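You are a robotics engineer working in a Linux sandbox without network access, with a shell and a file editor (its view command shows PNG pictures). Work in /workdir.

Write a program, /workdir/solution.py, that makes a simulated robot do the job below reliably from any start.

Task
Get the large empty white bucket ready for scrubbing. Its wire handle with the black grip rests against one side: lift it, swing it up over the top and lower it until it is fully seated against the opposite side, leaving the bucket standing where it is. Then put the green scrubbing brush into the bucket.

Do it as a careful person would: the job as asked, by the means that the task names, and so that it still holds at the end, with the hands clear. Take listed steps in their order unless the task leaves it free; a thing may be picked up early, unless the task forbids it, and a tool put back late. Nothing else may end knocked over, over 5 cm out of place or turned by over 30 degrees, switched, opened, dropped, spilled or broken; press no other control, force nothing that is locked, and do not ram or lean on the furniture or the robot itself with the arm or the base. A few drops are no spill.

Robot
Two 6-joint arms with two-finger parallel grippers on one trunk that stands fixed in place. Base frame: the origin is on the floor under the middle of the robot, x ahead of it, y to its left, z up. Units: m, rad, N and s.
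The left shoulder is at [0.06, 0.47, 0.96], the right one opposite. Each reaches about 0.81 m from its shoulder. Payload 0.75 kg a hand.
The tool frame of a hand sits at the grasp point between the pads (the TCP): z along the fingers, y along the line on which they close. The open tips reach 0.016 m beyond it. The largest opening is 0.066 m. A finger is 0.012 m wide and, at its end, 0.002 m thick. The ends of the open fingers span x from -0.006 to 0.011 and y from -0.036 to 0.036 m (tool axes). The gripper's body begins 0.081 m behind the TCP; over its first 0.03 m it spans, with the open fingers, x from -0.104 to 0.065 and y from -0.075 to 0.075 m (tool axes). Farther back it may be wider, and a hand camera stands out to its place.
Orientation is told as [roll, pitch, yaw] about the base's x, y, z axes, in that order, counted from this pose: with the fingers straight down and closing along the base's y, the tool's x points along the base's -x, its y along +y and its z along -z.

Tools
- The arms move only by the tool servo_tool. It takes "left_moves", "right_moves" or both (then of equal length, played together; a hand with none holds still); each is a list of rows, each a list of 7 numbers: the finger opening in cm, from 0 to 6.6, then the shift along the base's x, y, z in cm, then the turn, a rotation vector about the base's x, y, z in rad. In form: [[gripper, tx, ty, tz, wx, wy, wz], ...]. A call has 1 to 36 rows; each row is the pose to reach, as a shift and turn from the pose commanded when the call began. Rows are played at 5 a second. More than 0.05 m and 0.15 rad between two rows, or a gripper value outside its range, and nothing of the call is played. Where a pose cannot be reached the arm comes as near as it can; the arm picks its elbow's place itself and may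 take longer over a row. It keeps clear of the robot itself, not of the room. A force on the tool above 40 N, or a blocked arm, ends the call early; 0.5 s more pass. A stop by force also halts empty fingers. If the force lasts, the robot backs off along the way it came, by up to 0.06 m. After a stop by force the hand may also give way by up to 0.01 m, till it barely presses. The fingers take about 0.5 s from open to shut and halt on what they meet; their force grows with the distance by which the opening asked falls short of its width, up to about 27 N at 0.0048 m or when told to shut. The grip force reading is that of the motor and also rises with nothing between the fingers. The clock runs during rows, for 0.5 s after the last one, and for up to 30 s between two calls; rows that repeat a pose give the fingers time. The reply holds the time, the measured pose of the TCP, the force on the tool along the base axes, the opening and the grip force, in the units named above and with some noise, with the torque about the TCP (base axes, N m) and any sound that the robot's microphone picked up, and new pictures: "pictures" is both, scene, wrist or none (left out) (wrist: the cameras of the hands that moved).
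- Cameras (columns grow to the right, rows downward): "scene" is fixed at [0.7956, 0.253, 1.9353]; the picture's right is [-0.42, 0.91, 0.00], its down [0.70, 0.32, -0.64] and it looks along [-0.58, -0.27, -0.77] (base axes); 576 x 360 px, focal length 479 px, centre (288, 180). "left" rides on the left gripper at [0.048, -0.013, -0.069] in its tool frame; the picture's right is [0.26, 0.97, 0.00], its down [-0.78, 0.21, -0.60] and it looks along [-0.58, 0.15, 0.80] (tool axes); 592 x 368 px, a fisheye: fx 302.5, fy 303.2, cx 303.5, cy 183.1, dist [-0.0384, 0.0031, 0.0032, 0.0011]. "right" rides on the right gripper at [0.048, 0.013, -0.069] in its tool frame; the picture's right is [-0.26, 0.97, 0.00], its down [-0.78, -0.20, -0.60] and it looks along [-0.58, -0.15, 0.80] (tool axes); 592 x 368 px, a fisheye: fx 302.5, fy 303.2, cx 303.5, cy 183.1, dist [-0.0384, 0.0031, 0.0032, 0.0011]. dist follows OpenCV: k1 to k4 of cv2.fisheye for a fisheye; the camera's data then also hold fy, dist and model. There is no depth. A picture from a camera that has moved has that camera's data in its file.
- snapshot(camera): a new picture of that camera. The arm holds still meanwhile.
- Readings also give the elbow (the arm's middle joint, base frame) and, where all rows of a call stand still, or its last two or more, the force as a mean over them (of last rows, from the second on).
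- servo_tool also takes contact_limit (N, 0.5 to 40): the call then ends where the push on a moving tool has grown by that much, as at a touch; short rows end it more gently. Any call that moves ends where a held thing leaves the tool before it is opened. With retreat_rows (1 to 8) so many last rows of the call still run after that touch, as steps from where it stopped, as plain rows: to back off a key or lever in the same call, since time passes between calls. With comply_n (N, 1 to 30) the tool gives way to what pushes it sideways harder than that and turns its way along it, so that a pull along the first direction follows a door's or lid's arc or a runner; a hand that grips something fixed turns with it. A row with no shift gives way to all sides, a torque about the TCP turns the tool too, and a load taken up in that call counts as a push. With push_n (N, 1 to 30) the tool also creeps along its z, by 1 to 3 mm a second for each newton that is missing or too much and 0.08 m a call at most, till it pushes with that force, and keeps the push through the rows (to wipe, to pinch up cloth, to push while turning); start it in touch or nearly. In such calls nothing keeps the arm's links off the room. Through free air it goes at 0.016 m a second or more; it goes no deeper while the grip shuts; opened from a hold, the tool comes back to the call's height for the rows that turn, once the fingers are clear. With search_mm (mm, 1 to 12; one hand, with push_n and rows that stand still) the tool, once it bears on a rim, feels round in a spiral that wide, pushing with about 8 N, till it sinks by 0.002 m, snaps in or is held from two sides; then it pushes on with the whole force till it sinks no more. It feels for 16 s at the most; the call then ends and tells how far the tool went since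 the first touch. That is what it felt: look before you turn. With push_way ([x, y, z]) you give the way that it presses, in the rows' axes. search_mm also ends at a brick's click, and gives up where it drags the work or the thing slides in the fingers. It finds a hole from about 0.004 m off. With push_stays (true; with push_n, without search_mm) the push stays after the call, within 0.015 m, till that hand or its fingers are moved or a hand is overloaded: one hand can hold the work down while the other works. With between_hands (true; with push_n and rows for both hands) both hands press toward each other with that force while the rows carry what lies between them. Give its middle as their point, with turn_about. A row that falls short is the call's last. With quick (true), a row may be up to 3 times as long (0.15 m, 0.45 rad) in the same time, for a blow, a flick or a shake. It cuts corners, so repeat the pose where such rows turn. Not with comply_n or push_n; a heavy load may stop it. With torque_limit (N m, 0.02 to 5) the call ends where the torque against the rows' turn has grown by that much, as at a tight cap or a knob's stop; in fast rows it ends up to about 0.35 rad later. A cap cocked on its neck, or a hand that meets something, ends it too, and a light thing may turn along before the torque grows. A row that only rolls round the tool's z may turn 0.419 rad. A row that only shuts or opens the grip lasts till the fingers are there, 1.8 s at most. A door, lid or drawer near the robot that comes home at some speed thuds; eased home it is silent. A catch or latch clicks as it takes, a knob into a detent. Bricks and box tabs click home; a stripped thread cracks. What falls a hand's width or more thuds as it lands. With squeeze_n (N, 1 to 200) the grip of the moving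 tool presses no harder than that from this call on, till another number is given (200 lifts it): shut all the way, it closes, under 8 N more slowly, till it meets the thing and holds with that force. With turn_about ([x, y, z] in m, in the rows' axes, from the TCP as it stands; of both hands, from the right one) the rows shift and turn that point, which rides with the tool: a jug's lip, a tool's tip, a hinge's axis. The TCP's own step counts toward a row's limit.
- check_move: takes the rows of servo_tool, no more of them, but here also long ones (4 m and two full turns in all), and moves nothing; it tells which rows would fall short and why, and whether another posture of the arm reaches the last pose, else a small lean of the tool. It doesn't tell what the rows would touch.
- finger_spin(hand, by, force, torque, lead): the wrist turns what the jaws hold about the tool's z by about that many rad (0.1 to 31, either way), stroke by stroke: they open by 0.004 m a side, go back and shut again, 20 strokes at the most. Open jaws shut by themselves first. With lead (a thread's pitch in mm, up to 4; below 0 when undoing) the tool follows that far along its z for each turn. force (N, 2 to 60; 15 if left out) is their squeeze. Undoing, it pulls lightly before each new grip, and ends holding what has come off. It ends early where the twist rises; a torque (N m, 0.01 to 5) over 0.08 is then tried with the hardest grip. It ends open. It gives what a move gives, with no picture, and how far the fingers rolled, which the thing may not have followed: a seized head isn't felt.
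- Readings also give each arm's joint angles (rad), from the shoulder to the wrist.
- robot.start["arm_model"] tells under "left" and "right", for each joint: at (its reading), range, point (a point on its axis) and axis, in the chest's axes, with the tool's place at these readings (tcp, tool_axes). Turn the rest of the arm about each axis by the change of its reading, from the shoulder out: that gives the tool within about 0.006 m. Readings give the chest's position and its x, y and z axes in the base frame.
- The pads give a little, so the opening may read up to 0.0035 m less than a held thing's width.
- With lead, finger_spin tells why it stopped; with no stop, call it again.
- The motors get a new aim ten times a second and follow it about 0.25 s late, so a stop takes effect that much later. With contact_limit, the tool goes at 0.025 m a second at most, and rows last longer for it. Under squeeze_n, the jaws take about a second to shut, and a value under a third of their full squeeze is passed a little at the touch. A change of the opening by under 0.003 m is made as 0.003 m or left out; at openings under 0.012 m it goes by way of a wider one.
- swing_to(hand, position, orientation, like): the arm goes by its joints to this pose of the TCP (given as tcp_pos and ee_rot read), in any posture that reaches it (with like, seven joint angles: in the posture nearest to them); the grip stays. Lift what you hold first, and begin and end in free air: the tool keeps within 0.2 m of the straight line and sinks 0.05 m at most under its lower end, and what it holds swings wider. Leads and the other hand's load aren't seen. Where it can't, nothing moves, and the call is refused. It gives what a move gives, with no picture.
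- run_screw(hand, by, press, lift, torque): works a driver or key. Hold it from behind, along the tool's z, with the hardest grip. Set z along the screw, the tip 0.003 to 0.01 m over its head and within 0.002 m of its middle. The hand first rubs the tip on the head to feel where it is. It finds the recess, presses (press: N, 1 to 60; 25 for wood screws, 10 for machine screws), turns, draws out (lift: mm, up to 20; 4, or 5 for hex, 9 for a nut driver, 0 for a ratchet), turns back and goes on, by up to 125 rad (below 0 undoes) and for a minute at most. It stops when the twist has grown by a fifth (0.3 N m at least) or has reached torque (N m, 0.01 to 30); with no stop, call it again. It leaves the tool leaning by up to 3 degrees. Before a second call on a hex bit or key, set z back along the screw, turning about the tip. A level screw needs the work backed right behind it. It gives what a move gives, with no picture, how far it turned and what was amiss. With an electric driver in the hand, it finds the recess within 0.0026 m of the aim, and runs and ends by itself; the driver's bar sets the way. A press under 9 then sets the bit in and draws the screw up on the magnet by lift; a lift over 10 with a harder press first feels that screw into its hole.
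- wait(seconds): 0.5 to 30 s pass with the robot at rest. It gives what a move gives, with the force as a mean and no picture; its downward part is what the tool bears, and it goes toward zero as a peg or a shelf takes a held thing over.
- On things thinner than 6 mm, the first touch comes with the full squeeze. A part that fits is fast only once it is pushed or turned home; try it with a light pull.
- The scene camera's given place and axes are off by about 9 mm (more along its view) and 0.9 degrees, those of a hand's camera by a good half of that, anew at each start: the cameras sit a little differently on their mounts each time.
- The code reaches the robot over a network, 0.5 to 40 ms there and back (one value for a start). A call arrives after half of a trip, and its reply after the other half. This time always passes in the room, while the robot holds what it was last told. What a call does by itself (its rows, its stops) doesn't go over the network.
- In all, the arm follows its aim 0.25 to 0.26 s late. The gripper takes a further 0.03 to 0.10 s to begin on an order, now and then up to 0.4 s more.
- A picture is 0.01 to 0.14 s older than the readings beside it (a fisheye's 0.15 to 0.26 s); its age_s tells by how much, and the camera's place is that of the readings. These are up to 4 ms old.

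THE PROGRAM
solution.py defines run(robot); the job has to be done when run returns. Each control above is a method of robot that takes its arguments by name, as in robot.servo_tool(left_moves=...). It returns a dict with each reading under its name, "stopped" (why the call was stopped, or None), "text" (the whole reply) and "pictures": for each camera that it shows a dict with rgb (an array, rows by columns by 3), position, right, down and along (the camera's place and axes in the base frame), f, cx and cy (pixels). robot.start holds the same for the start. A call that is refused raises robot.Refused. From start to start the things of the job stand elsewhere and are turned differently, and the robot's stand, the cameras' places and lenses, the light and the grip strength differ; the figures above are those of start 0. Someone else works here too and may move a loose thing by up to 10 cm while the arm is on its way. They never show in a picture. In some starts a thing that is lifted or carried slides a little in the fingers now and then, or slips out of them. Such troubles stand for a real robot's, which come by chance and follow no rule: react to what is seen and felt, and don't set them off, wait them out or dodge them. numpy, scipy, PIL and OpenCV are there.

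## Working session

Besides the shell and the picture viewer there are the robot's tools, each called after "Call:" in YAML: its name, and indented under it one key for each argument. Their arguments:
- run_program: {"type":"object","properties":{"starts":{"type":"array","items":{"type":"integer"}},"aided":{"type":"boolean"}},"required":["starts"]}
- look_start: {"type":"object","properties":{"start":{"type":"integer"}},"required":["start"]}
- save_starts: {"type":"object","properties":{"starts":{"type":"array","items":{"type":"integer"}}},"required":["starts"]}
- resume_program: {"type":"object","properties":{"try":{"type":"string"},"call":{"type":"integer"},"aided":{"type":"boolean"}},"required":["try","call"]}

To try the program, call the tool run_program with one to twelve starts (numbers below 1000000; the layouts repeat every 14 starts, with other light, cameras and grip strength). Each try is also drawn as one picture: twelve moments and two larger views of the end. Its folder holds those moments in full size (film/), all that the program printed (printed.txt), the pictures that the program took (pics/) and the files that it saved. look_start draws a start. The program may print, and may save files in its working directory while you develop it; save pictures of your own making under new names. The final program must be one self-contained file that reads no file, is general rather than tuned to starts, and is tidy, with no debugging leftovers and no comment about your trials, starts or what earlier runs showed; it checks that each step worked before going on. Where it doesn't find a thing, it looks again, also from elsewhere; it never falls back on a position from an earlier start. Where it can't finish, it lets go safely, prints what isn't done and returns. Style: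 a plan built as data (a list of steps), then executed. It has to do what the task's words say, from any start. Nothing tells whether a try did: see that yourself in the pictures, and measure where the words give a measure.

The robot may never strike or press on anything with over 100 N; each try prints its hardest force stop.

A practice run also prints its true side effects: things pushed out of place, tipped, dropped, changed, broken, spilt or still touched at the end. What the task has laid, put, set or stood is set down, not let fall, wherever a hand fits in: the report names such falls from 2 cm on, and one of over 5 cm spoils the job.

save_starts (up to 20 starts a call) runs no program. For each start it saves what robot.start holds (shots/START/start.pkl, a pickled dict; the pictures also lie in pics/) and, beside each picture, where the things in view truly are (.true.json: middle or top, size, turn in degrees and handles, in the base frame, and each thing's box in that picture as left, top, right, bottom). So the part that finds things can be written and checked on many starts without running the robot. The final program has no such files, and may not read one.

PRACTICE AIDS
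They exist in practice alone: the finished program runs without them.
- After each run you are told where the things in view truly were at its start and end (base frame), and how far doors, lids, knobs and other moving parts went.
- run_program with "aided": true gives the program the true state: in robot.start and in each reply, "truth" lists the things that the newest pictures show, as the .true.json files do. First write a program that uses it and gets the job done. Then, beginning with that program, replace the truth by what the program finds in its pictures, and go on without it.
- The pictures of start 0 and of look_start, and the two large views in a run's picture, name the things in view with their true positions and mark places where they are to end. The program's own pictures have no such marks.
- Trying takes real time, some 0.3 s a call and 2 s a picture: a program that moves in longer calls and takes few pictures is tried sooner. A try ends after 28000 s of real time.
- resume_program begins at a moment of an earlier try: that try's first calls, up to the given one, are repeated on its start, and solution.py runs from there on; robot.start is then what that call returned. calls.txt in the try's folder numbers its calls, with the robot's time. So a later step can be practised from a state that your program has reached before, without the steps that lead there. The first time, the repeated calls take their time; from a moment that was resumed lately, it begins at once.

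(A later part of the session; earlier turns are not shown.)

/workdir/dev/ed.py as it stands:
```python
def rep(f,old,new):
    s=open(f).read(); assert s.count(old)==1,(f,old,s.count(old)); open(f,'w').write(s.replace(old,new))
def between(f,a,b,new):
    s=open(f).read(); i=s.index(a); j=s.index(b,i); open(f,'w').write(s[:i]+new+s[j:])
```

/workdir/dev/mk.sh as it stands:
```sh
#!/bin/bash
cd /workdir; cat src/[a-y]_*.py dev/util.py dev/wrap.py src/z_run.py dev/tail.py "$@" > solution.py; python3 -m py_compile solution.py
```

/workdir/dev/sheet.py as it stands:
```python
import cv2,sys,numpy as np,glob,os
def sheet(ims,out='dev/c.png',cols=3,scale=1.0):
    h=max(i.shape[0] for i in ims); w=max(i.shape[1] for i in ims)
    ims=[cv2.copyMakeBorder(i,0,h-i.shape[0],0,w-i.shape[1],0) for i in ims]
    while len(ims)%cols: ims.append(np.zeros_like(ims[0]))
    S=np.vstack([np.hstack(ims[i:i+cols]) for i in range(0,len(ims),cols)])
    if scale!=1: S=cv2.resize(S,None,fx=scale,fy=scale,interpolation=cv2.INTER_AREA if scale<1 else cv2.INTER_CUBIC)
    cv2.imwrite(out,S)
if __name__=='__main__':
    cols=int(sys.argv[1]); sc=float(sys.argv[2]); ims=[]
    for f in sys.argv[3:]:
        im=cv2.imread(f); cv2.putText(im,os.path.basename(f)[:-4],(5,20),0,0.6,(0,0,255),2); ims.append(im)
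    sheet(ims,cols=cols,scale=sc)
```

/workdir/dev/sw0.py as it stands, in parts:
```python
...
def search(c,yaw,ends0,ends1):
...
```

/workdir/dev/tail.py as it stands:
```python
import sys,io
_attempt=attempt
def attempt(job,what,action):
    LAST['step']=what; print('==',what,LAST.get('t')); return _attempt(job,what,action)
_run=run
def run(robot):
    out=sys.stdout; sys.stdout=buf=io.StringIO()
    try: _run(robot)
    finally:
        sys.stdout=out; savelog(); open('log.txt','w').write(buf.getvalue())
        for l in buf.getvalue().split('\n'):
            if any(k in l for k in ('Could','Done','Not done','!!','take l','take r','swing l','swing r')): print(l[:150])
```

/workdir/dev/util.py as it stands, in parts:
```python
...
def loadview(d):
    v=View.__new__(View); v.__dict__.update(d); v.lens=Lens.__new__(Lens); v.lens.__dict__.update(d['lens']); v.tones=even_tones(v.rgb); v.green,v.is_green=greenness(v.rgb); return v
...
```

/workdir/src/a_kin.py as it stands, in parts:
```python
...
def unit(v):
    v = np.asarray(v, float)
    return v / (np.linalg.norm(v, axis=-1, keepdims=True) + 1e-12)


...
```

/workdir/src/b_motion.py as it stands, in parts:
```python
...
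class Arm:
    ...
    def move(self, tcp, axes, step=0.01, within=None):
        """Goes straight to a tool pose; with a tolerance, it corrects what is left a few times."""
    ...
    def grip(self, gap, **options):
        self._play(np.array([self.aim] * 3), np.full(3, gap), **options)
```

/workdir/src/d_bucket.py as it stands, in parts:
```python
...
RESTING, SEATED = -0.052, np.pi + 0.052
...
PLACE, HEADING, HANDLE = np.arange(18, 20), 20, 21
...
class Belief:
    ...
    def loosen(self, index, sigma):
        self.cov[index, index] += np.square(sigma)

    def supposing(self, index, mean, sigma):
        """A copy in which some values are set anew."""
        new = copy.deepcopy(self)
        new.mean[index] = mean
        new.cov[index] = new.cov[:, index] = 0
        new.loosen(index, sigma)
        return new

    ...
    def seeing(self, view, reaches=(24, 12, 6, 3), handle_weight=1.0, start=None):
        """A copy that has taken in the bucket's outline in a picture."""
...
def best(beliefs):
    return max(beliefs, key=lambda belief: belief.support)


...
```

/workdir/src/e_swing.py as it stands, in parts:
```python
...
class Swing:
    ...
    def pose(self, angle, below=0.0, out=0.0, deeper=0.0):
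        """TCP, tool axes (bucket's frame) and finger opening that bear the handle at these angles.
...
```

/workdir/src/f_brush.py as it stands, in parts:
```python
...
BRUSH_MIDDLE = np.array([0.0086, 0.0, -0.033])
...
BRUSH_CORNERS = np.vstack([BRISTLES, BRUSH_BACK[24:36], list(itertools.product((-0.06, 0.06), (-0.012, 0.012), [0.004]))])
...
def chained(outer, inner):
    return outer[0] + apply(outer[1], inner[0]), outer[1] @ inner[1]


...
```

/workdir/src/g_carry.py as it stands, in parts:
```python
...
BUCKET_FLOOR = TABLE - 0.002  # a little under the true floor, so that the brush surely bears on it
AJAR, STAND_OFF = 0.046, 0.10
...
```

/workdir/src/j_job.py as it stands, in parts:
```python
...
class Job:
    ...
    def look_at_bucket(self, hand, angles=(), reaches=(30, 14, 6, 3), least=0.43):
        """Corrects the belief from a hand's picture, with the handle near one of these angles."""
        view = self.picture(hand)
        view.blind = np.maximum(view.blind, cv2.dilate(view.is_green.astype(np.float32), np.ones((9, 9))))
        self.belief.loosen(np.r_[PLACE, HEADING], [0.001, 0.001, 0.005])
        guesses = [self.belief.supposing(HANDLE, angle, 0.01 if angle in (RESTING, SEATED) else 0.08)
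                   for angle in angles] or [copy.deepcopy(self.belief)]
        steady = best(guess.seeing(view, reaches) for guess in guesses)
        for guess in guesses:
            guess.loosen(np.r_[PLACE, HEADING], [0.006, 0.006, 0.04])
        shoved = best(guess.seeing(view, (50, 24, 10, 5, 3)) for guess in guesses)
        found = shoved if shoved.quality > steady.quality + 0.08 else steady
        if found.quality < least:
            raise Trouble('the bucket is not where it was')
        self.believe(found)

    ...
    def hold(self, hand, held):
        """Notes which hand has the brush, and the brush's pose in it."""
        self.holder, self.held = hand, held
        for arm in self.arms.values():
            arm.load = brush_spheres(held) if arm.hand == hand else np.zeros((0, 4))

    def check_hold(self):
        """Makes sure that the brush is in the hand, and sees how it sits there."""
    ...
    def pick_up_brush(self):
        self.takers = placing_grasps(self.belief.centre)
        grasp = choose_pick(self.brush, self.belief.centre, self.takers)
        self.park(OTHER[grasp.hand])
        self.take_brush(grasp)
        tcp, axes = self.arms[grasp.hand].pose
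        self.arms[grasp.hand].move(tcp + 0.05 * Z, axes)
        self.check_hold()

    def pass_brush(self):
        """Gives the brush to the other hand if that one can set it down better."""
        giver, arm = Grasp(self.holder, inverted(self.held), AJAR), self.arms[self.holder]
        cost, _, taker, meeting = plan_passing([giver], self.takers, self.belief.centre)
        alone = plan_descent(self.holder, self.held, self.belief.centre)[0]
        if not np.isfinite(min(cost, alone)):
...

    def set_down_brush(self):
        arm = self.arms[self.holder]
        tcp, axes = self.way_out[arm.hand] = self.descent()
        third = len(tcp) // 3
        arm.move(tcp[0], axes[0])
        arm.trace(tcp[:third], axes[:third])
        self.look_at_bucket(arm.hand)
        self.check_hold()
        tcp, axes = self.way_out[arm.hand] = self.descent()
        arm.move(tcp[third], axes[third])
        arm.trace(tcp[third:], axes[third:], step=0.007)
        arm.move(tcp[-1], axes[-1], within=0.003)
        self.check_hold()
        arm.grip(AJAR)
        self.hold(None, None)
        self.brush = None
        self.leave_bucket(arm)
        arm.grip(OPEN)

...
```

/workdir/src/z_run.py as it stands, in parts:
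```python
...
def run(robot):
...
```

```bash
cd /workdir; for r in 121 104 118 107; do echo "## $r"; tail -22 runs/030_start$r/calls.txt | cut -c1-150; done; python3 dev/sheet.py 3 0.7 runs/030_start119/fit0[4-7].jpg runs/030_start119/fit09.jpg
```

```text
## 121
120 179.1 s wait
121 179.2 s snapshot
122 180.4 s wait
123 180.4 s snapshot
124 181.6 s servo_tool
125 184.3 s servo_tool
126 185.3 s wait
127 185.3 s snapshot
128 186.5 s wait
129 186.5 s snapshot
130 187.7 s servo_tool
131 194.6 s servo_tool
132 195.3 s servo_tool
133 196.4 s wait
134 196.4 s snapshot
135 197.9 s servo_tool
136 205.3 s servo_tool
137 207.0 s servo_tool
138 211.7 s servo_tool
139 212.7 s wait
140 212.7 s snapshot
141 216.3 s servo_tool
## 104
115 192.0 s snapshot
116 193.3 s wait
117 193.3 s snapshot
118 194.4 s servo_tool
119 197.1 s servo_tool
120 198.1 s wait
121 198.1 s snapshot
122 199.2 s wait
123 199.2 s snapshot
124 200.5 s servo_tool
125 207.7 s servo_tool
126 208.4 s servo_tool
127 209.4 s wait
128 209.4 s snapshot
129 211.0 s servo_tool
130 218.6 s servo_tool
131 221.2 s servo_tool
132 226.8 s servo_tool
133 227.6 s servo_tool
134 228.6 s wait
135 228.6 s snapshot
136 233.1 s servo_tool
## 118
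107 177.7 s wait
108 177.7 s snapshot
109 178.8 s servo_tool
110 181.5 s servo_tool
111 182.5 s wait
112 182.5 s snapshot
113 183.6 s wait
114 183.6 s snapshot
115 184.9 s servo_tool
116 191.8 s servo_tool
117 192.6 s servo_tool
118 193.3 s servo_tool
119 194.4 s wait
120 194.4 s snapshot
121 196.0 s servo_tool
122 203.3 s servo_tool
123 204.6 s servo_tool
124 210.3 s servo_tool
125 211.0 s servo_tool
126 212.0 s wait
127 212.0 s snapshot
128 216.7 s servo_tool
## 107
122 188.2 s wait
123 188.2 s snapshot
124 189.6 s servo_tool
125 192.5 s servo_tool
126 193.5 s wait
127 193.5 s snapshot
128 194.7 s wait
129 194.7 s snapshot
130 196.0 s servo_tool
131 202.9 s servo_tool
132 203.8 s servo_tool
133 204.5 s servo_tool
134 205.5 s wait
135 205.5 s snapshot
136 207.1 s servo_tool
137 214.5 s servo_tool
138 216.7 s servo_tool
139 222.3 s servo_tool
140 223.0 s servo_tool
141 224.1 s wait
142 224.1 s snapshot
143 228.7 s servo_tool
```

View /workdir/dev/c.png

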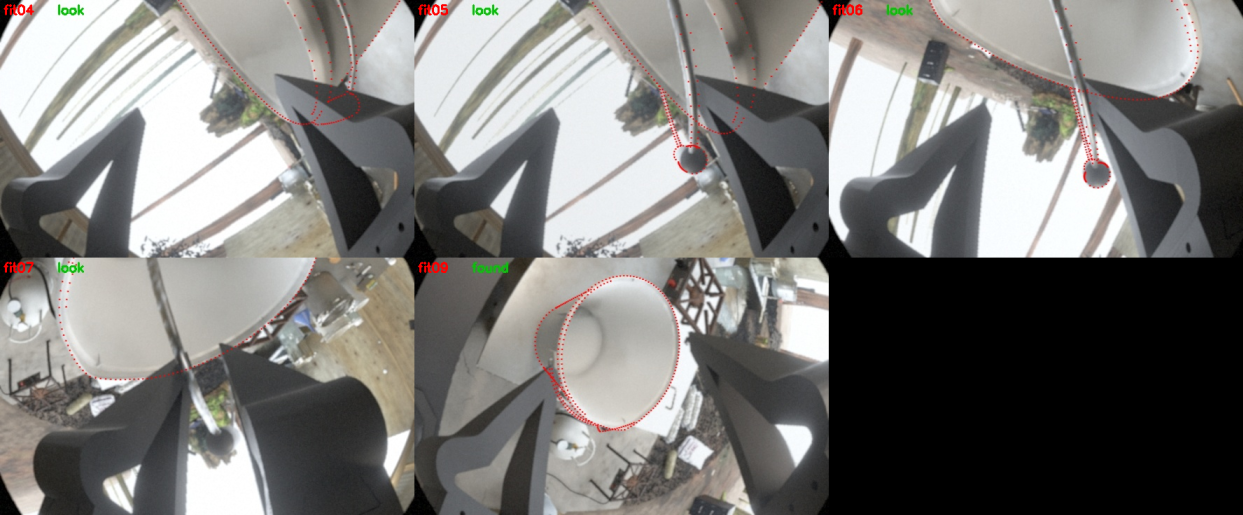

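```bash
cd /workdir; cat dev/hdr.py; cat dev/util.py | head -70; cat dev/held.py
```

```text
import glob,sys,json,time; sys.path.insert(0,'dev'); from sheet import sheet; from zoom import zoom
for f in sorted(glob.glob('src/[a-y]_*.py'))+['dev/util.py']: exec(open(f).read())
LAY=[]
for s in range(14):
    T={t['name']:t for t in json.load(open(f'shots/{s}/pics/000_scene.true.json'))['things']}
    LAY.append((np.array(T['bucket']['centre'][:2]),np.radians(T['bucket']['yaw']-90),np.array(T['scrubbing brush']['centre'][:2]),np.radians(T['scrubbing brush']['yaw'])))

import pickle
np.set_printoptions(suppress=True,linewidth=200,precision=3)
def truth(r,name):
    t=r['truth']; t=t['things'] if isinstance(t,dict) else t
    t=[x for x in t if x['name']==name]
    return t[0] if t else None
def dots(im,uv,col=(255,0,0),k=1,r=1):
    for u in uv:
        if abs(u).max()<3000: cv2.circle(im,(int((u[0]+.5)*k*8-4),int((u[1]+.5)*k*8-4)),int(r*8),col,-1,cv2.LINE_AA,3)
def dumpview(v): return vars(v)|{'lens':vars(v.lens),'tones':0,'green':0,'is_green':0}
def loadview(d):
    v=View.__new__(View); v.__dict__.update(d); v.lens=Lens.__new__(Lens); v.lens.__dict__.update(d['lens']); v.tones=even_tones(v.rgb); v.green,v.is_green=greenness(v.rgb); return v
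def look_q(A,eye,target,cl,mount):
    a=unit(target-eye); best=None
    F=frame(a,np.array([.45,.89,.3]))@turn(2,np.arange(0,6.28,.1))@turn(0,-.25); R=F@mount[1].T; p=eye-R@mount[0]
    for flip in (1,-1):
        q,room=inverse(A.hand,p,R,flip); ok=(room>.1)&(cl(q)>.02)
        for x in q[ok]:
            c=abs(x-A.q).sum()+2*(flip<0)
            if best is None or c<best[0]: best=c,x
def loadpic(f):
    import json
    d=json.load(open(f[:-4]+'.json')); d['rgb']=cv2.imread(f)[...,::-1].copy(); return d
def overlay(v,B,tag='',gamma=.7):
    x=B.mean[np.r_[ERRORS[v.name],18:22]]; eye=(v.pose(x[:6])[0]-[x[6],x[7],TABLE])@turn(2,x[8]); o=bucket_outline(eye,x[9])
    im=(255*(v.rgb[...,::-1]/255)**gamma).astype(np.uint8).copy(); dots(im,v.pixels(x[:6],posed(o[0][o[3]>0],x[9])@turn(2,x[8]).T+[x[6],x[7],TABLE]),(0,0,255),1,.6); cv2.putText(im,tag,(5,20),0,.6,(0,200,0),2); return im
def boverlay(v,cam,pose,tag='',gamma=.7):
    im=(255*(v.rgb[...,::-1]/255)**gamma).astype(np.uint8).copy()
    if pose is not None:
        o=brush_outline((cam[0]-pose[0])@pose[1]); dots(im,v.lens.pixels((o[0][o[3]>0]@pose[1].T+pose[0]-cam[0])@cam[1]),(0,0,255),1,.6)
    cv2.putText(im,tag,(5,20),0,.6,(0,200,255),2); return im
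def rpy(R): return np.degrees(Rotation.from_matrix(R).as_euler('xyz')).round()
exec(open('dev/hdr.py').read())
import pickle,re
ims=[]
for run in sys.argv[1:]:
    L=pickle.load(open(f'runs/{run}/log.pkl','rb')); held=None; last=-1
    for l in open(f'runs/{run}/log.txt'):
        m=re.match(r'\s+take (.) end([+-]1) t(\d+) cam-(\w+)',l)
        if m:
            hand={'l':'left','r':'right'}[m[1]]
            for g in all_grasps(hand,[0]):
                z=g.pose[1][:,2]; end=np.sign(g.pose[0][0])
                if (end,round(np.degrees(np.arcsin(abs(z[0])))),'out' if g.pose[1][0,0]*end>0 else 'in')==(int(m[2]),int(m[3]),m[4]): held=inverted(g.pose)
        m=re.match(r'\s*(\d+) held\s+q (\S+)',l)
        if m and int(m[1])!=last:
            last=int(m[1]); v=loadview(L[last][0]); t0=time.time(); S=locate_held_brush(v,held); d=chained(inverted(held),S.pose)
            print(run,last,'was',m[2],'q %.2f s %.0f'%(S.quality,S.support),(d[0]*1000).round(),rpy(d[1]),'%.1fs'%(time.time()-t0)); 
            if norm(rpy(d[1]))>8 or S.quality<.45: ims.append(boverlay(v,v.mount,S.pose,run+' %d'%last))
            if S.quality>.33: held=S.pose
if ims: sheet(ims)
```

```bash
cd /workdir; cat > dev/hyp.py <<'EOF'
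exec(open('dev/hdr.py').read())
import pickle,re
from multiprocessing import Pool
def one(run):
    out=[]
    try: L=pickle.load(open(f'{run}/log.pkl','rb'))
    except Exception: return out
    psis={}
    for l in open(f'{run}/log.txt'):
        m=re.match(r'\s*(\d+) (look|UNSEEN).*?psi (\S+)',l)
        if m: psis[int(m[1])]=float(m[3])
    k=0
    for i,(vd,bd,tr,step) in enumerate(L):
        if step!='swing the handle over the top': k=0; continue
        end=psis.get(i)
        if end is None: continue
        if end<.3 or end>3: end=[1.0,1.9,2.35,2.75][k]
        k+=1
        v=loadview(vd); v.blind=np.maximum(v.blind, cv2.dilate(v.is_green.astype(np.float32), np.ones((9, 9))))
        B=Belief(); B.__dict__.update(copy.deepcopy(bd)); B.loosen(np.r_[PLACE, HEADING], [0.001, 0.001, 0.005])
        F=[B.supposing(HANDLE,a,.01 if a in (RESTING,SEATED) else .08).seeing(v,(30,14,6,3)) for a in (RESTING,end-.2,end,end+.2,SEATED)]
        b=best(F[1:4]); out.append((run[5:],i,end,b.mean[HANDLE],b.quality,b.support-F[0].support,b.support-F[4].support,F[0].quality))
    return out
if __name__=='__main__':
    R=sorted(glob.glob('runs/02[79]_*')+glob.glob('runs/030_*'))
    res=sum(Pool(4).map(one,R),[])
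    for r in sorted(res,key=lambda r:min(r[5],r[6]))[:25]: print('%s %d end %.2f psi %.2f q %.2f leadR %.0f leadS %.0f qR %.2f'%r)
    print(len(res),np.percentile([r[5] for r in res],[5,25,50,75]))
EOF
nproc; time OMP_NUM_THREADS=1 python3 dev/hyp.py
```

```text
2
027_start104 6 end 1.00 psi 1.09 q 0.51 leadR -3 leadS -2 qR 0.69
027_start101 7 end 1.92 psi 1.92 q 0.49 leadR 1 leadS 2 qR 0.69
027_start111 7 end 1.93 psi 1.93 q 0.54 leadR 2 leadS 4 qR 0.76
030_start104 7 end 0.94 psi 0.95 q 0.50 leadR 8 leadS 3 qR 0.50
030_start102 7 end 1.89 psi 1.92 q 0.54 leadR 6 leadS 9 qR 0.60
030_start107 9 end 2.36 psi 2.35 q 0.49 leadR 7 leadS 15 qR 0.62
029_start14 6 end 1.02 psi 1.02 q 0.59 leadR 7 leadS 15 qR 0.62
027_start103 7 end 1.94 psi 1.95 q 0.57 leadR 9 leadS 14 qR 0.70
030_start119 7 end 1.90 psi 1.93 q 0.51 leadR 9 leadS 11 qR 0.58
027_start106 7 end 1.92 psi 1.92 q 0.54 leadR 10 leadS 12 qR 0.69
030_start113 7 end 1.93 psi 1.93 q 0.57 leadR 11 leadS 12 qR 0.71
027_start107 14 end 1.91 psi 1.91 q 0.54 leadR 11 leadS 12 qR 0.61
027_start103 6 end 1.02 psi 1.03 q 0.62 leadR 23 leadS 13 qR 0.52
030_start122 7 end 1.96 psi 1.96 q 0.53 leadR 13 leadS 22 qR 0.62
027_start110 6 end 1.02 psi 1.02 q 0.56 leadR 18 leadS 13 qR 0.57
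027_start107 13 end 0.99 psi 0.99 q 0.52 leadR 16 leadS 15 qR 0.60
029_start104 7 end 1.90 psi 1.90 q 0.57 leadR 15 leadS 16 qR 0.67
030_start107 7 end 1.00 psi 1.00 q 0.56 leadR 23 leadS 15 qR 0.53
030_start104 8 end 1.91 psi 1.90 q 0.57 leadR 15 leadS 16 qR 0.61
030_start122 8 end 2.36 psi 2.36 q 0.50 leadR 16 leadS 23 qR 0.57
030_start111 7 end 1.94 psi 1.94 q 0.58 leadR 16 leadS 23 qR 0.69
027_start102 7 end 1.88 psi 1.88 q 0.59 leadR 17 leadS 23 qR 0.70
027_start104 7 end 1.96 psi 1.94 q 0.61 leadR 17 leadS 18 qR 0.70
030_start112 7 end 1.88 psi 1.88 q 0.56 leadR 18 leadS 17 qR 0.64
030_start107 8 end 1.90 psi 1.90 q 0.55 leadR 17 leadS 24 qR 0.62
130 [ 8.495 21.601 30.383 36.312]
real	0m19.090s
user	0m35.142s
sys	0m1.554s
```

```bash
cd /workdir; cp solution.py dev/sol_030.py; cat > solution.py <<'EOF'
import numpy as np
def run(robot):
    def show(tag,r):
        t=r['truth']; t=t['things'] if isinstance(t,dict) else t
        for x in t:
            if 'brush' in x['name'] or x['name']=='bucket': print(tag,{k:v for k,v in x.items() if k in ('name','centre','tilt','yaw','foot_top_z')})
    r=robot.start; show('start',r)
    hand='left' if r['left_finger_gap']<.04 else 'right'
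    print(r[hand+'_tcp_pos'],r[hand+'_contact_force'],r[hand+'_joint angles'])
    r=robot.wait(seconds=1); print(r[hand+'_contact_force'])
    for k in range(1,7):
        r=robot.servo_tool(**{hand+'_moves':[[0,0,0,-.4,0,0,0]]*3},pictures='wrist'); print(r[hand+'_tcp_pos'],r[hand+'_contact_force'],r['stopped']); show(k,r)
    r=robot.servo_tool(**{hand+'_moves':[[4.6,0,0,0,0,0,0]]*5},pictures='wrist'); show('open',r)
EOF
```

```text
(no output)
```

Call:
resume_program:
  try: "030_start121"
  call: 134
  aided: true

```text
start 121: the program ran to its end; ended at 207 s after 8 calls; force stops 0; side effects: none; picture: runs/031_start121/film.png
truly, at the start (base frame, m): bucket handle middle [0.442, 0.078, 1.098], turned to 93.0 degrees (shut 93.0, open -93.0); scrubbing brush middle [0.494, 0.234, 0.902], turned -69.0 degrees; bucket middle [0.49, -0.046, 0.992], turned -159.0 degrees; wooden spoon middle [0.55, 0.58, 0.868], turned 88.0 degrees
truly, at the end (base frame, m): bucket handle middle [0.534, -0.171, 1.098], turned to -93.0 degrees (shut 93.0, open -93.0); scrubbing brush middle [0.483, -0.051, 0.906], turned 43.0 degrees; bucket middle [0.488, -0.047, 0.992], turned -160.0 degrees; wooden spoon middle [0.55, 0.58, 0.868], turned 88.0 degrees; bench burner spark button middle [0.734, 0.27, 0.923], slid to -0.0 (shut 0.0, open 0.006)
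truly, parts that move: bucket handle turns from 93 (shut) to -93 (open) degrees: 93 at the start, -93 to 93 on the way, -93 at the end; bench burner spark button slides from 0 (shut) to 6 (open) mm: -0 at the start, -0 to -0 on the way, -0 at the end; bench burner knob turns from 0 (shut) to 160 (open) degrees: 0 at the start, 0 to 0 on the way, 0 at the end
start {'name': 'scrubbing brush', 'centre': [0.479, -0.058, 0.942], 'yaw': 44.0, 'tilt': 32, 'foot_top_z': [0.862, 1.021]}
start {'name': 'bucket', 'centre': [0.488, -0.047, 0.992], 'yaw': -160.0, 'tilt': 0, 'foot_top_z': [0.86, 1.125]}
[0.4853, -0.0576, 0.9703] [16.0, 16.4, 0.8] [0.784, 0.684, 0.0, 0.864, -0.04, 1.306, 0.0]
[15.0, 14.8, -0.4]
[0.4853, -0.058, 0.9692] [23.3, 23.4, 4.4] None
1 {'name': 'scrubbing brush', 'centre': [0.479, -0.058, 0.941], 'yaw': 44.0, 'tilt': 32, 'foot_top_z': [0.861, 1.02]}
1 {'name': 'bucket', 'centre': [0.488, -0.047, 0.992], 'yaw': -160.0, 'tilt': 0, 'foot_top_z': [0.86, 1.125]}
[0.4854, -0.058, 0.9681] [22.1, 22.3, 5.3] None
2 {'name': 'scrubbing brush', 'centre': [0.479, -0.058, 0.939], 'yaw': 44.0, 'tilt': 32, 'foot_top_z': [0.859, 1.019]}
2 {'name': 'bucket', 'centre': [0.488, -0.047, 0.992], 'yaw': -160.0, 'tilt': 0, 'foot_top_z': [0.86, 1.125]}
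[0.4854, -0.0579, 0.9681] [21.0, 21.9, 6.9] None
3 {'name': 'scrubbing brush', 'centre': [0.479, -0.058, 0.939], 'yaw': 44.0, 'tilt': 32, 'foot_top_z': [0.859, 1.019]}
3 {'name': 'bucket', 'centre': [0.488, -0.047, 0.992], 'yaw': -160.0, 'tilt': 0, 'foot_top_z': [0.86, 1.125]}
[0.4856, -0.0576, 0.968] [19.2, 20.2, 9.1] None
4 {'name': 'scrubbing brush', 'centre': [0.479, -0.058, 0.939], 'yaw': 44.0, 'tilt': 32, 'foot_top_z': [0.86, 1.019]}
4 {'name': 'bucket', 'centre': [0.488, -0.047, 0.992], 'yaw': -160.0, 'tilt': 0, 'foot_top_z': [0.86, 1.125]}
[0.4856, -0.0575, 0.968] [19.3, 20.0, 9.4] None
5 {'name': 'scrubbing brush', 'centre': [0.479, -0.058, 0.939], 'yaw': 44.0, 'tilt': 32, 'foot_top_z': [0.86, 1.019]}
5 {'name': 'bucket', 'centre': [0.488, -0.047, 0.992], 'yaw': -160.0, 'tilt': 0, 'foot_top_z': [0.86, 1.125]}
[0.4858, -0.057, 0.9678] [18.4, 19.0, 12.1] None
6 {'name': 'scrubbing brush', 'centre': [0.479, -0.058, 0.939], 'yaw': 44.0, 'tilt': 31, 'foot_top_z': [0.86, 1.018]}
6 {'name': 'bucket', 'centre': [0.488, -0.047, 0.992], 'yaw': -160.0, 'tilt': 0, 'foot_top_z': [0.86, 1.125]}
open {'name': 'scrubbing brush', 'centre': [0.483, -0.051, 0.906], 'yaw': 43.0, 'tilt': 0, 'foot_top_z': [0.864, 0.948]}
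open {'name': 'bucket', 'centre': [0.488, -0.047, 0.992], 'yaw': -160.0, 'tilt': 0, 'foot_top_z': [0.86, 1.125]}
```

Call:
resume_program:
  try: "030_start104"
  call: 128
  aided: true

```text
start 104: the program ran to its end; ended at 220 s after 8 calls; force stops 0; side effects: none; picture: runs/032_start104/film.png
truly, at the start (base frame, m): bucket handle middle [0.309, -0.046, 1.098], turned to 93.0 degrees (shut 93.0, open -93.0); scrubbing brush middle [0.38, 0.24, 0.902], turned 156.0 degrees; bucket middle [0.438, -0.015, 0.992], turned -77.0 degrees; wooden spoon middle [0.469, 0.63, 0.868], turned 88.0 degrees; bench burner knob middle [0.632, 0.428, 0.923], turned to 0.0 degrees (shut 0.0, open 160.0); bench burner spark button middle [0.634, 0.32, 0.923], slid to -0.0 (shut 0.0, open 0.006)
truly, at the end (base frame, m): bucket handle middle [0.566, 0.018, 1.098], turned to -93.0 degrees (shut 93.0, open -93.0); scrubbing brush middle [0.421, 0.003, 0.906], turned 125.0 degrees; bucket middle [0.437, -0.009, 0.992], turned -78.0 degrees; bench burner spark button middle [0.634, 0.32, 0.923], slid to -0.0 (shut 0.0, open 0.006); gas hose middle [0.696, -0.217, 0.686]
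truly, parts that move: bucket handle turns from 93 (shut) to -93 (open) degrees: 93 at the start, -93 to 93 on the way, -93 at the end; bench burner knob turns from 0 (shut) to 160 (open) degrees: 0 at the start, 0 to 0 on the way, 0 at the end; bench burner spark button slides from 0 (shut) to 6 (open) mm: -0 at the start, -0 to -0 on the way, -0 at the end
start {'name': 'scrubbing brush', 'centre': [0.422, 0.009, 0.938], 'yaw': 127.0, 'tilt': 27, 'foot_top_z': [0.861, 1.014]}
start {'name': 'bucket', 'centre': [0.439, -0.012, 0.992], 'yaw': -78.0, 'tilt': 0, 'foot_top_z': [0.86, 1.125]}
[0.439, -0.0172, 0.9762] [-14.4, 19.5, -5.6] [0.915, 0.675, 0.0, 0.894, -0.016, 1.143, -0.017]
[-12.8, 17.2, -4.4]
[0.4401, -0.019, 0.9768] [2.5, -3.7, 5.6] None
1 {'name': 'scrubbing brush', 'centre': [0.423, 0.007, 0.938], 'yaw': 127.0, 'tilt': 27, 'foot_top_z': [0.861, 1.014]}
1 {'name': 'bucket', 'centre': [0.439, -0.012, 0.992], 'yaw': -78.0, 'tilt': 0, 'foot_top_z': [0.86, 1.125]}
[0.4405, -0.0193, 0.9742] [6.8, -8.4, 8.3] None
2 {'name': 'scrubbing brush', 'centre': [0.423, 0.007, 0.935], 'yaw': 127.0, 'tilt': 27, 'foot_top_z': [0.859, 1.012]}
2 {'name': 'bucket', 'centre': [0.439, -0.012, 0.992], 'yaw': -78.0, 'tilt': 0, 'foot_top_z': [0.86, 1.125]}
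[0.4404, -0.0198, 0.9695] [11.1, -13.1, 9.0] None
3 {'name': 'scrubbing brush', 'centre': [0.422, 0.008, 0.932], 'yaw': 127.0, 'tilt': 24, 'foot_top_z': [0.859, 1.005]}
3 {'name': 'bucket', 'centre': [0.439, -0.012, 0.992], 'yaw': -78.0, 'tilt': 0, 'foot_top_z': [0.86, 1.125]}
[0.4407, -0.02, 0.9673] [9.6, -10.6, 9.3] None
4 {'name': 'scrubbing brush', 'centre': [0.421, 0.009, 0.931], 'yaw': 127.0, 'tilt': 22, 'foot_top_z': [0.859, 1.003]}
4 {'name': 'bucket', 'centre': [0.439, -0.012, 0.992], 'yaw': -78.0, 'tilt': 0, 'foot_top_z': [0.86, 1.125]}
[0.4407, -0.0193, 0.9621] [6.8, -8.6, 7.5] None
5 {'name': 'scrubbing brush', 'centre': [0.42, 0.012, 0.928], 'yaw': 127.0, 'tilt': 19, 'foot_top_z': [0.859, 0.996]}
5 {'name': 'bucket', 'centre': [0.437, -0.01, 0.992], 'yaw': -78.0, 'tilt': 0, 'foot_top_z': [0.86, 1.125]}
[0.441, -0.0188, 0.9621] [3.0, -3.4, 6.5] None
6 {'name': 'scrubbing brush', 'centre': [0.42, 0.012, 0.928], 'yaw': 127.0, 'tilt': 19, 'foot_top_z': [0.859, 0.996]}
6 {'name': 'bucket', 'centre': [0.437, -0.009, 0.993], 'yaw': -78.0, 'tilt': 0, 'foot_top_z': [0.86, 1.125]}
open {'name': 'scrubbing brush', 'centre': [0.421, 0.003, 0.906], 'yaw': 125.0, 'tilt': 0, 'foot_top_z': [0.864, 0.948]}
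open {'name': 'bucket', 'centre': [0.437, -0.009, 0.992], 'yaw': -78.0, 'tilt': 0, 'foot_top_z': [0.86, 1.125]}
```

```bash
cd /workdir; dev/mk.sh; cat > dev/low.py <<'EOF'
exec(open('dev/hdr.py').read())
import re
for run in sorted(sum((glob.glob(f'runs/{p}_*') for p in sys.argv[1:]),[])):
    try: lines=open(run+'/log.txt').read().split('\n')
    except Exception: continue
    H=[l for l in lines if re.match(r'\s*\d+ held',l)]
    if not H: continue
    n=H[-1].split()[0]; l=[x for x in H if x.split()[0]==n][0]
    m=re.search(r'at \[(.*?)\] \[(.*?)\]',l); p=np.array(m[1].split(),float); r=np.array(m[2].split(),float)
    R=Rotation.from_euler('xyz',r,degrees=True).as_matrix()
    print(run,'mid %.3f'%p[2],r,'low %.4f'%(p[2]+((BRUSH_CORNERS-BRUSH_MIDDLE)@R.T)[:,2].min()))
EOF
python3 dev/low.py 027 030; cat dev/plan14.py
```

```text
runs/027_start100 mid 0.918 [  1. -10. 126.] low 0.8638
runs/027_start101 mid 0.927 [  -0.  -17. -135.] low 0.8653
runs/027_start102 mid 0.938 [ 1. 25. 42.] low 0.8687
runs/027_start103 mid 0.920 [ 1. 13. 46.] low 0.8627
runs/027_start104 mid 0.939 [ -7. -18. 128.] low 0.8751
runs/027_start105 mid 0.926 [ 1. 16. 46.] low 0.8654
runs/027_start106 mid 0.915 [   0.   -9. -135.] low 0.8622
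runs/027_start107 mid 0.950 [  1.  42. 130.] low 0.8691
runs/027_start108 mid 0.934 [  4.  24. 124.] low 0.8655
runs/027_start109 mid 0.914 [   1.   -7. -130.] low 0.8634
runs/027_start110 mid 0.925 [ 0. 16. 45.] low 0.8645
runs/027_start111 mid 0.943 [  1.  34. 131.] low 0.8668
runs/030_start102 mid 0.935 [ 2. 25. 41.] low 0.8657
runs/030_start104 mid 0.937 [  7.  29. 128.] low 0.8642
runs/030_start107 mid 0.939 [ -1. -33.  45.] low 0.8630
runs/030_start111 mid 0.935 [  4.  26. 132.] low 0.8647
runs/030_start112 mid 0.912 [   0.   -3. -144.] low 0.8666
runs/030_start113 mid 0.913 [   0.   -5. -139.] low 0.8651
runs/030_start115 mid 0.920 [  -0.  -11. -135.] low 0.8649
runs/030_start118 mid 0.938 [ -1.  25. 127.] low 0.8687
runs/030_start119 mid 0.922 [ 0. 13. 47.] low 0.8648
runs/030_start121 mid 0.941 [  3. -33.  46.] low 0.8646
runs/030_start122 mid 0.934 [ -0.  23. 125.] low 0.8666
runs/030_start125 mid 0.941 [ -1. -36. -51.] low 0.8630
exec(open('dev/hdr.py').read())
def desc(g):
    z=g.pose[1][:,2]; end=np.sign(g.pose[0][0]); return '%s end%+d t%.0f cam-%s'%(g.hand[0],end,np.degrees(np.arcsin(abs(z[0]))),'out' if g.pose[1][0,0]*end>0 else 'in')
for s in map(int,sys.argv[1:]):
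    c,_,b,yaw=LAY[s]; R=turn(2,yaw); brush=(np.r_[b,TABLE+BAR_HEIGHT]-R@[.0086,0,0],R); t=time.time()
    T=placing_grasps(c); sw=None
    try: g=choose_pick(brush,c,T)
    except Trouble as e: print(s,e); continue
    d=plan_descent(g.hand,inverted(g.pose),c)[0]; cost,_,tk,m=plan_passing([g],T,c)
    print(s,'pick',desc(g),'%.1f direct %.1f pass %.1f'%(g.cost,d+g.cost,cost),tk and (desc(tk),'%.1f apart %.3f'%(tk.cost,hands_apart(g,tk)),m[0],rpy(m[1])),'%.1fs'%(time.time()-t))
```

```bash
cd /workdir; cat > dev/hyp2.py <<'EOF'
exec(open('dev/hdr.py').read())
import pickle,re
from multiprocessing import Pool
def one(run):
    out=[]
    try: L=pickle.load(open(f'{run}/log.pkl','rb'))
    except Exception: return out
    psis={}
    for l in open(f'{run}/log.txt'):
        m=re.match(r'\s*(\d+) (look).*?psi (\S+)',l)
        if m: psis[int(m[1])]=float(m[3])
    rng=np.random.default_rng(0)
    for i,(vd,bd,tr,step) in enumerate(L):
        if i not in psis: continue
        a=psis[i]
        if step.startswith('swing') and (a<.3 or a>3): continue
        v=loadview(vd); v.blind=np.maximum(v.blind, cv2.dilate(v.is_green.astype(np.float32), np.ones((9, 9))))
        B=Belief(); B.__dict__.update(copy.deepcopy(bd)); B.loosen(np.r_[PLACE, HEADING], [0.001, 0.001, 0.005])
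        a=RESTING if a<0 else SEATED if a>3.17 else a
        G=B.supposing(HANDLE,a,.01 if a in (RESTING,SEATED) else .08)
        row=[]
        for d in (0,.012):
            H=copy.deepcopy(G); H.mean[PLACE]+=d*unit(rng.normal(size=2))
            s=H.seeing(v,(30,14,6,3)); H.loosen(np.r_[PLACE, HEADING], [0.006, 0.006, 0.04]); h=H.seeing(v,(50,24,10,5,3))
            row+=[h.support-s.support,h.quality-s.quality]
        out.append((run[5:],i,step[:12],*row))
    return out
if __name__=='__main__':
    res=sum(Pool(2).map(one,sorted(glob.glob('runs/030_*'))),[])
    for r in sorted(res,key=lambda r:-r[3])[:14]: print('%s %d %s ds %.0f dq %.2f | shoved ds %.0f dq %.2f'%r)
    A=np.array([r[3:] for r in res]); print(len(A)); print(np.percentile(A,[5,25,50,75,95],axis=0))
    print((A[:,0]>12).sum(),(A[:,1]>.08).sum(),(A[:,2]>12).sum(),(A[:,3]>.08).sum())
EOF
time OMP_NUM_THREADS=1 python3 dev/hyp2.py
```

```text
030_start104 7 swing the ha ds 20 dq 0.09 | shoved ds 34 dq 0.16
030_start112 3 reach for th ds 17 dq 0.11 | shoved ds -0 dq -0.01
030_start107 9 swing the ha ds 11 dq 0.03 | shoved ds 11 dq 0.00
030_start104 3 reach for th ds 10 dq 0.04 | shoved ds 1 dq 0.01
030_start102 7 swing the ha ds 9 dq 0.04 | shoved ds 14 dq 0.08
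030_start107 6 lift the han ds 9 dq 0.06 | shoved ds 20 dq 0.07
030_start122 8 swing the ha ds 7 dq 0.02 | shoved ds 25 dq 0.07
030_start104 10 swing the ha ds 7 dq 0.02 | shoved ds 34 dq 0.12
030_start118 10 swing the ha ds 6 dq 0.02 | shoved ds 23 dq 0.06
030_start113 7 swing the ha ds 6 dq 0.02 | shoved ds 22 dq 0.13
030_start107 10 swing the ha ds 5 dq 0.01 | shoved ds 24 dq 0.05
030_start113 10 lower the ha ds 5 dq 0.01 | shoved ds 31 dq 0.14
030_start121 7 swing the ha ds 5 dq 0.00 | shoved ds 7 dq 0.03
030_start121 5 lift the han ds 5 dq 0.01 | shoved ds 20 dq 0.12
175
[[-0.815 -0.009  0.031 -0.006]
 [ 0.201 -0.001  2.75   0.002]
 [ 0.896  0.002  9.638  0.015]
 [ 2.436  0.008 20.512  0.07 ]
 [ 5.724  0.026 45.851  0.191]]
2 2 77 40
real	0m30.974s
user	0m57.315s
sys	0m0.866s
```

```bash
cd /workdir; cat > /tmp/e.py <<'EOF'
exec(open('dev/ed.py').read())
f='src/j_job.py'
between(f,"        steady = best(guess.seeing(view, reaches) for guess in guesses)\n","        if found.quality < least:",
"""        fits = [guess.seeing(view, reaches) for guess in guesses]
        for guess in guesses:
            guess.loosen(np.r_[PLACE, HEADING], [0.006, 0.006, 0.04])
            fits.append(guess.seeing(view, (50, 24, 10, 5, 3)))
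            fits[-1].support -= 12  # it takes clear evidence to believe that the bucket was shoved
        for fit in fits:
            fit.support += 12 * np.sin(fit.mean[HANDLE])  # a raised wire is close to the lens, and blurred
        found = best(fits)
""")
rep(f,"""        self.check_hold()
        arm.grip(AJAR)
        self.hold(None, None)
""","""        self.check_hold()
        position, axes = chained(arm.pose, self.held)
        above = (position + BRUSH_CORNERS @ axes.T)[:, 2].min() - BUCKET_FLOOR
        arm.move(arm.pose[0] - np.clip(above + 0.003, 0.007, 0.016) * Z, arm.pose[1], step=0.004)
        arm.grip(AJAR)
        self.hold(None, None)
""")
rep(f,"    def set_down_brush(self):\n","    def set_down_brush(self):\n        \"\"\"Lowers the brush till it bears on the bucket's floor, and only then opens the fingers.\"\"\"\n")
EOF
python3 /tmp/e.py; dev/mk.sh; sed -n '/def look_at_bucket/,/def look_at_brush/p' src/j_job.py
```

```text
    def look_at_bucket(self, hand, angles=(), reaches=(30, 14, 6, 3), least=0.43):
        """Corrects the belief from a hand's picture, with the handle near one of these angles."""
        view = self.picture(hand)
        view.blind = np.maximum(view.blind, cv2.dilate(view.is_green.astype(np.float32), np.ones((9, 9))))
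        self.belief.loosen(np.r_[PLACE, HEADING], [0.001, 0.001, 0.005])
        guesses = [self.belief.supposing(HANDLE, angle, 0.01 if angle in (RESTING, SEATED) else 0.08)
                   for angle in angles] or [copy.deepcopy(self.belief)]
        fits = [guess.seeing(view, reaches) for guess in guesses]
        for guess in guesses:
            guess.loosen(np.r_[PLACE, HEADING], [0.006, 0.006, 0.04])
            fits.append(guess.seeing(view, (50, 24, 10, 5, 3)))
            fits[-1].support -= 12  # it takes clear evidence to believe that the bucket was shoved
        for fit in fits:
            fit.support += 12 * np.sin(fit.mean[HANDLE])  # a raised wire is close to the lens, and blurred
        found = best(fits)
        if found.quality < least:
            raise Trouble('the bucket is not where it was')
        self.believe(found)

    def look_at_wire(self, *angles):
        """The same from the hand at the wire, which sees but a small part of the bucket."""
        self.look_at_bucket(self.swing.hand, angles, least=0.36)

    def look_at_brush(self, hand, shift, turning):
```

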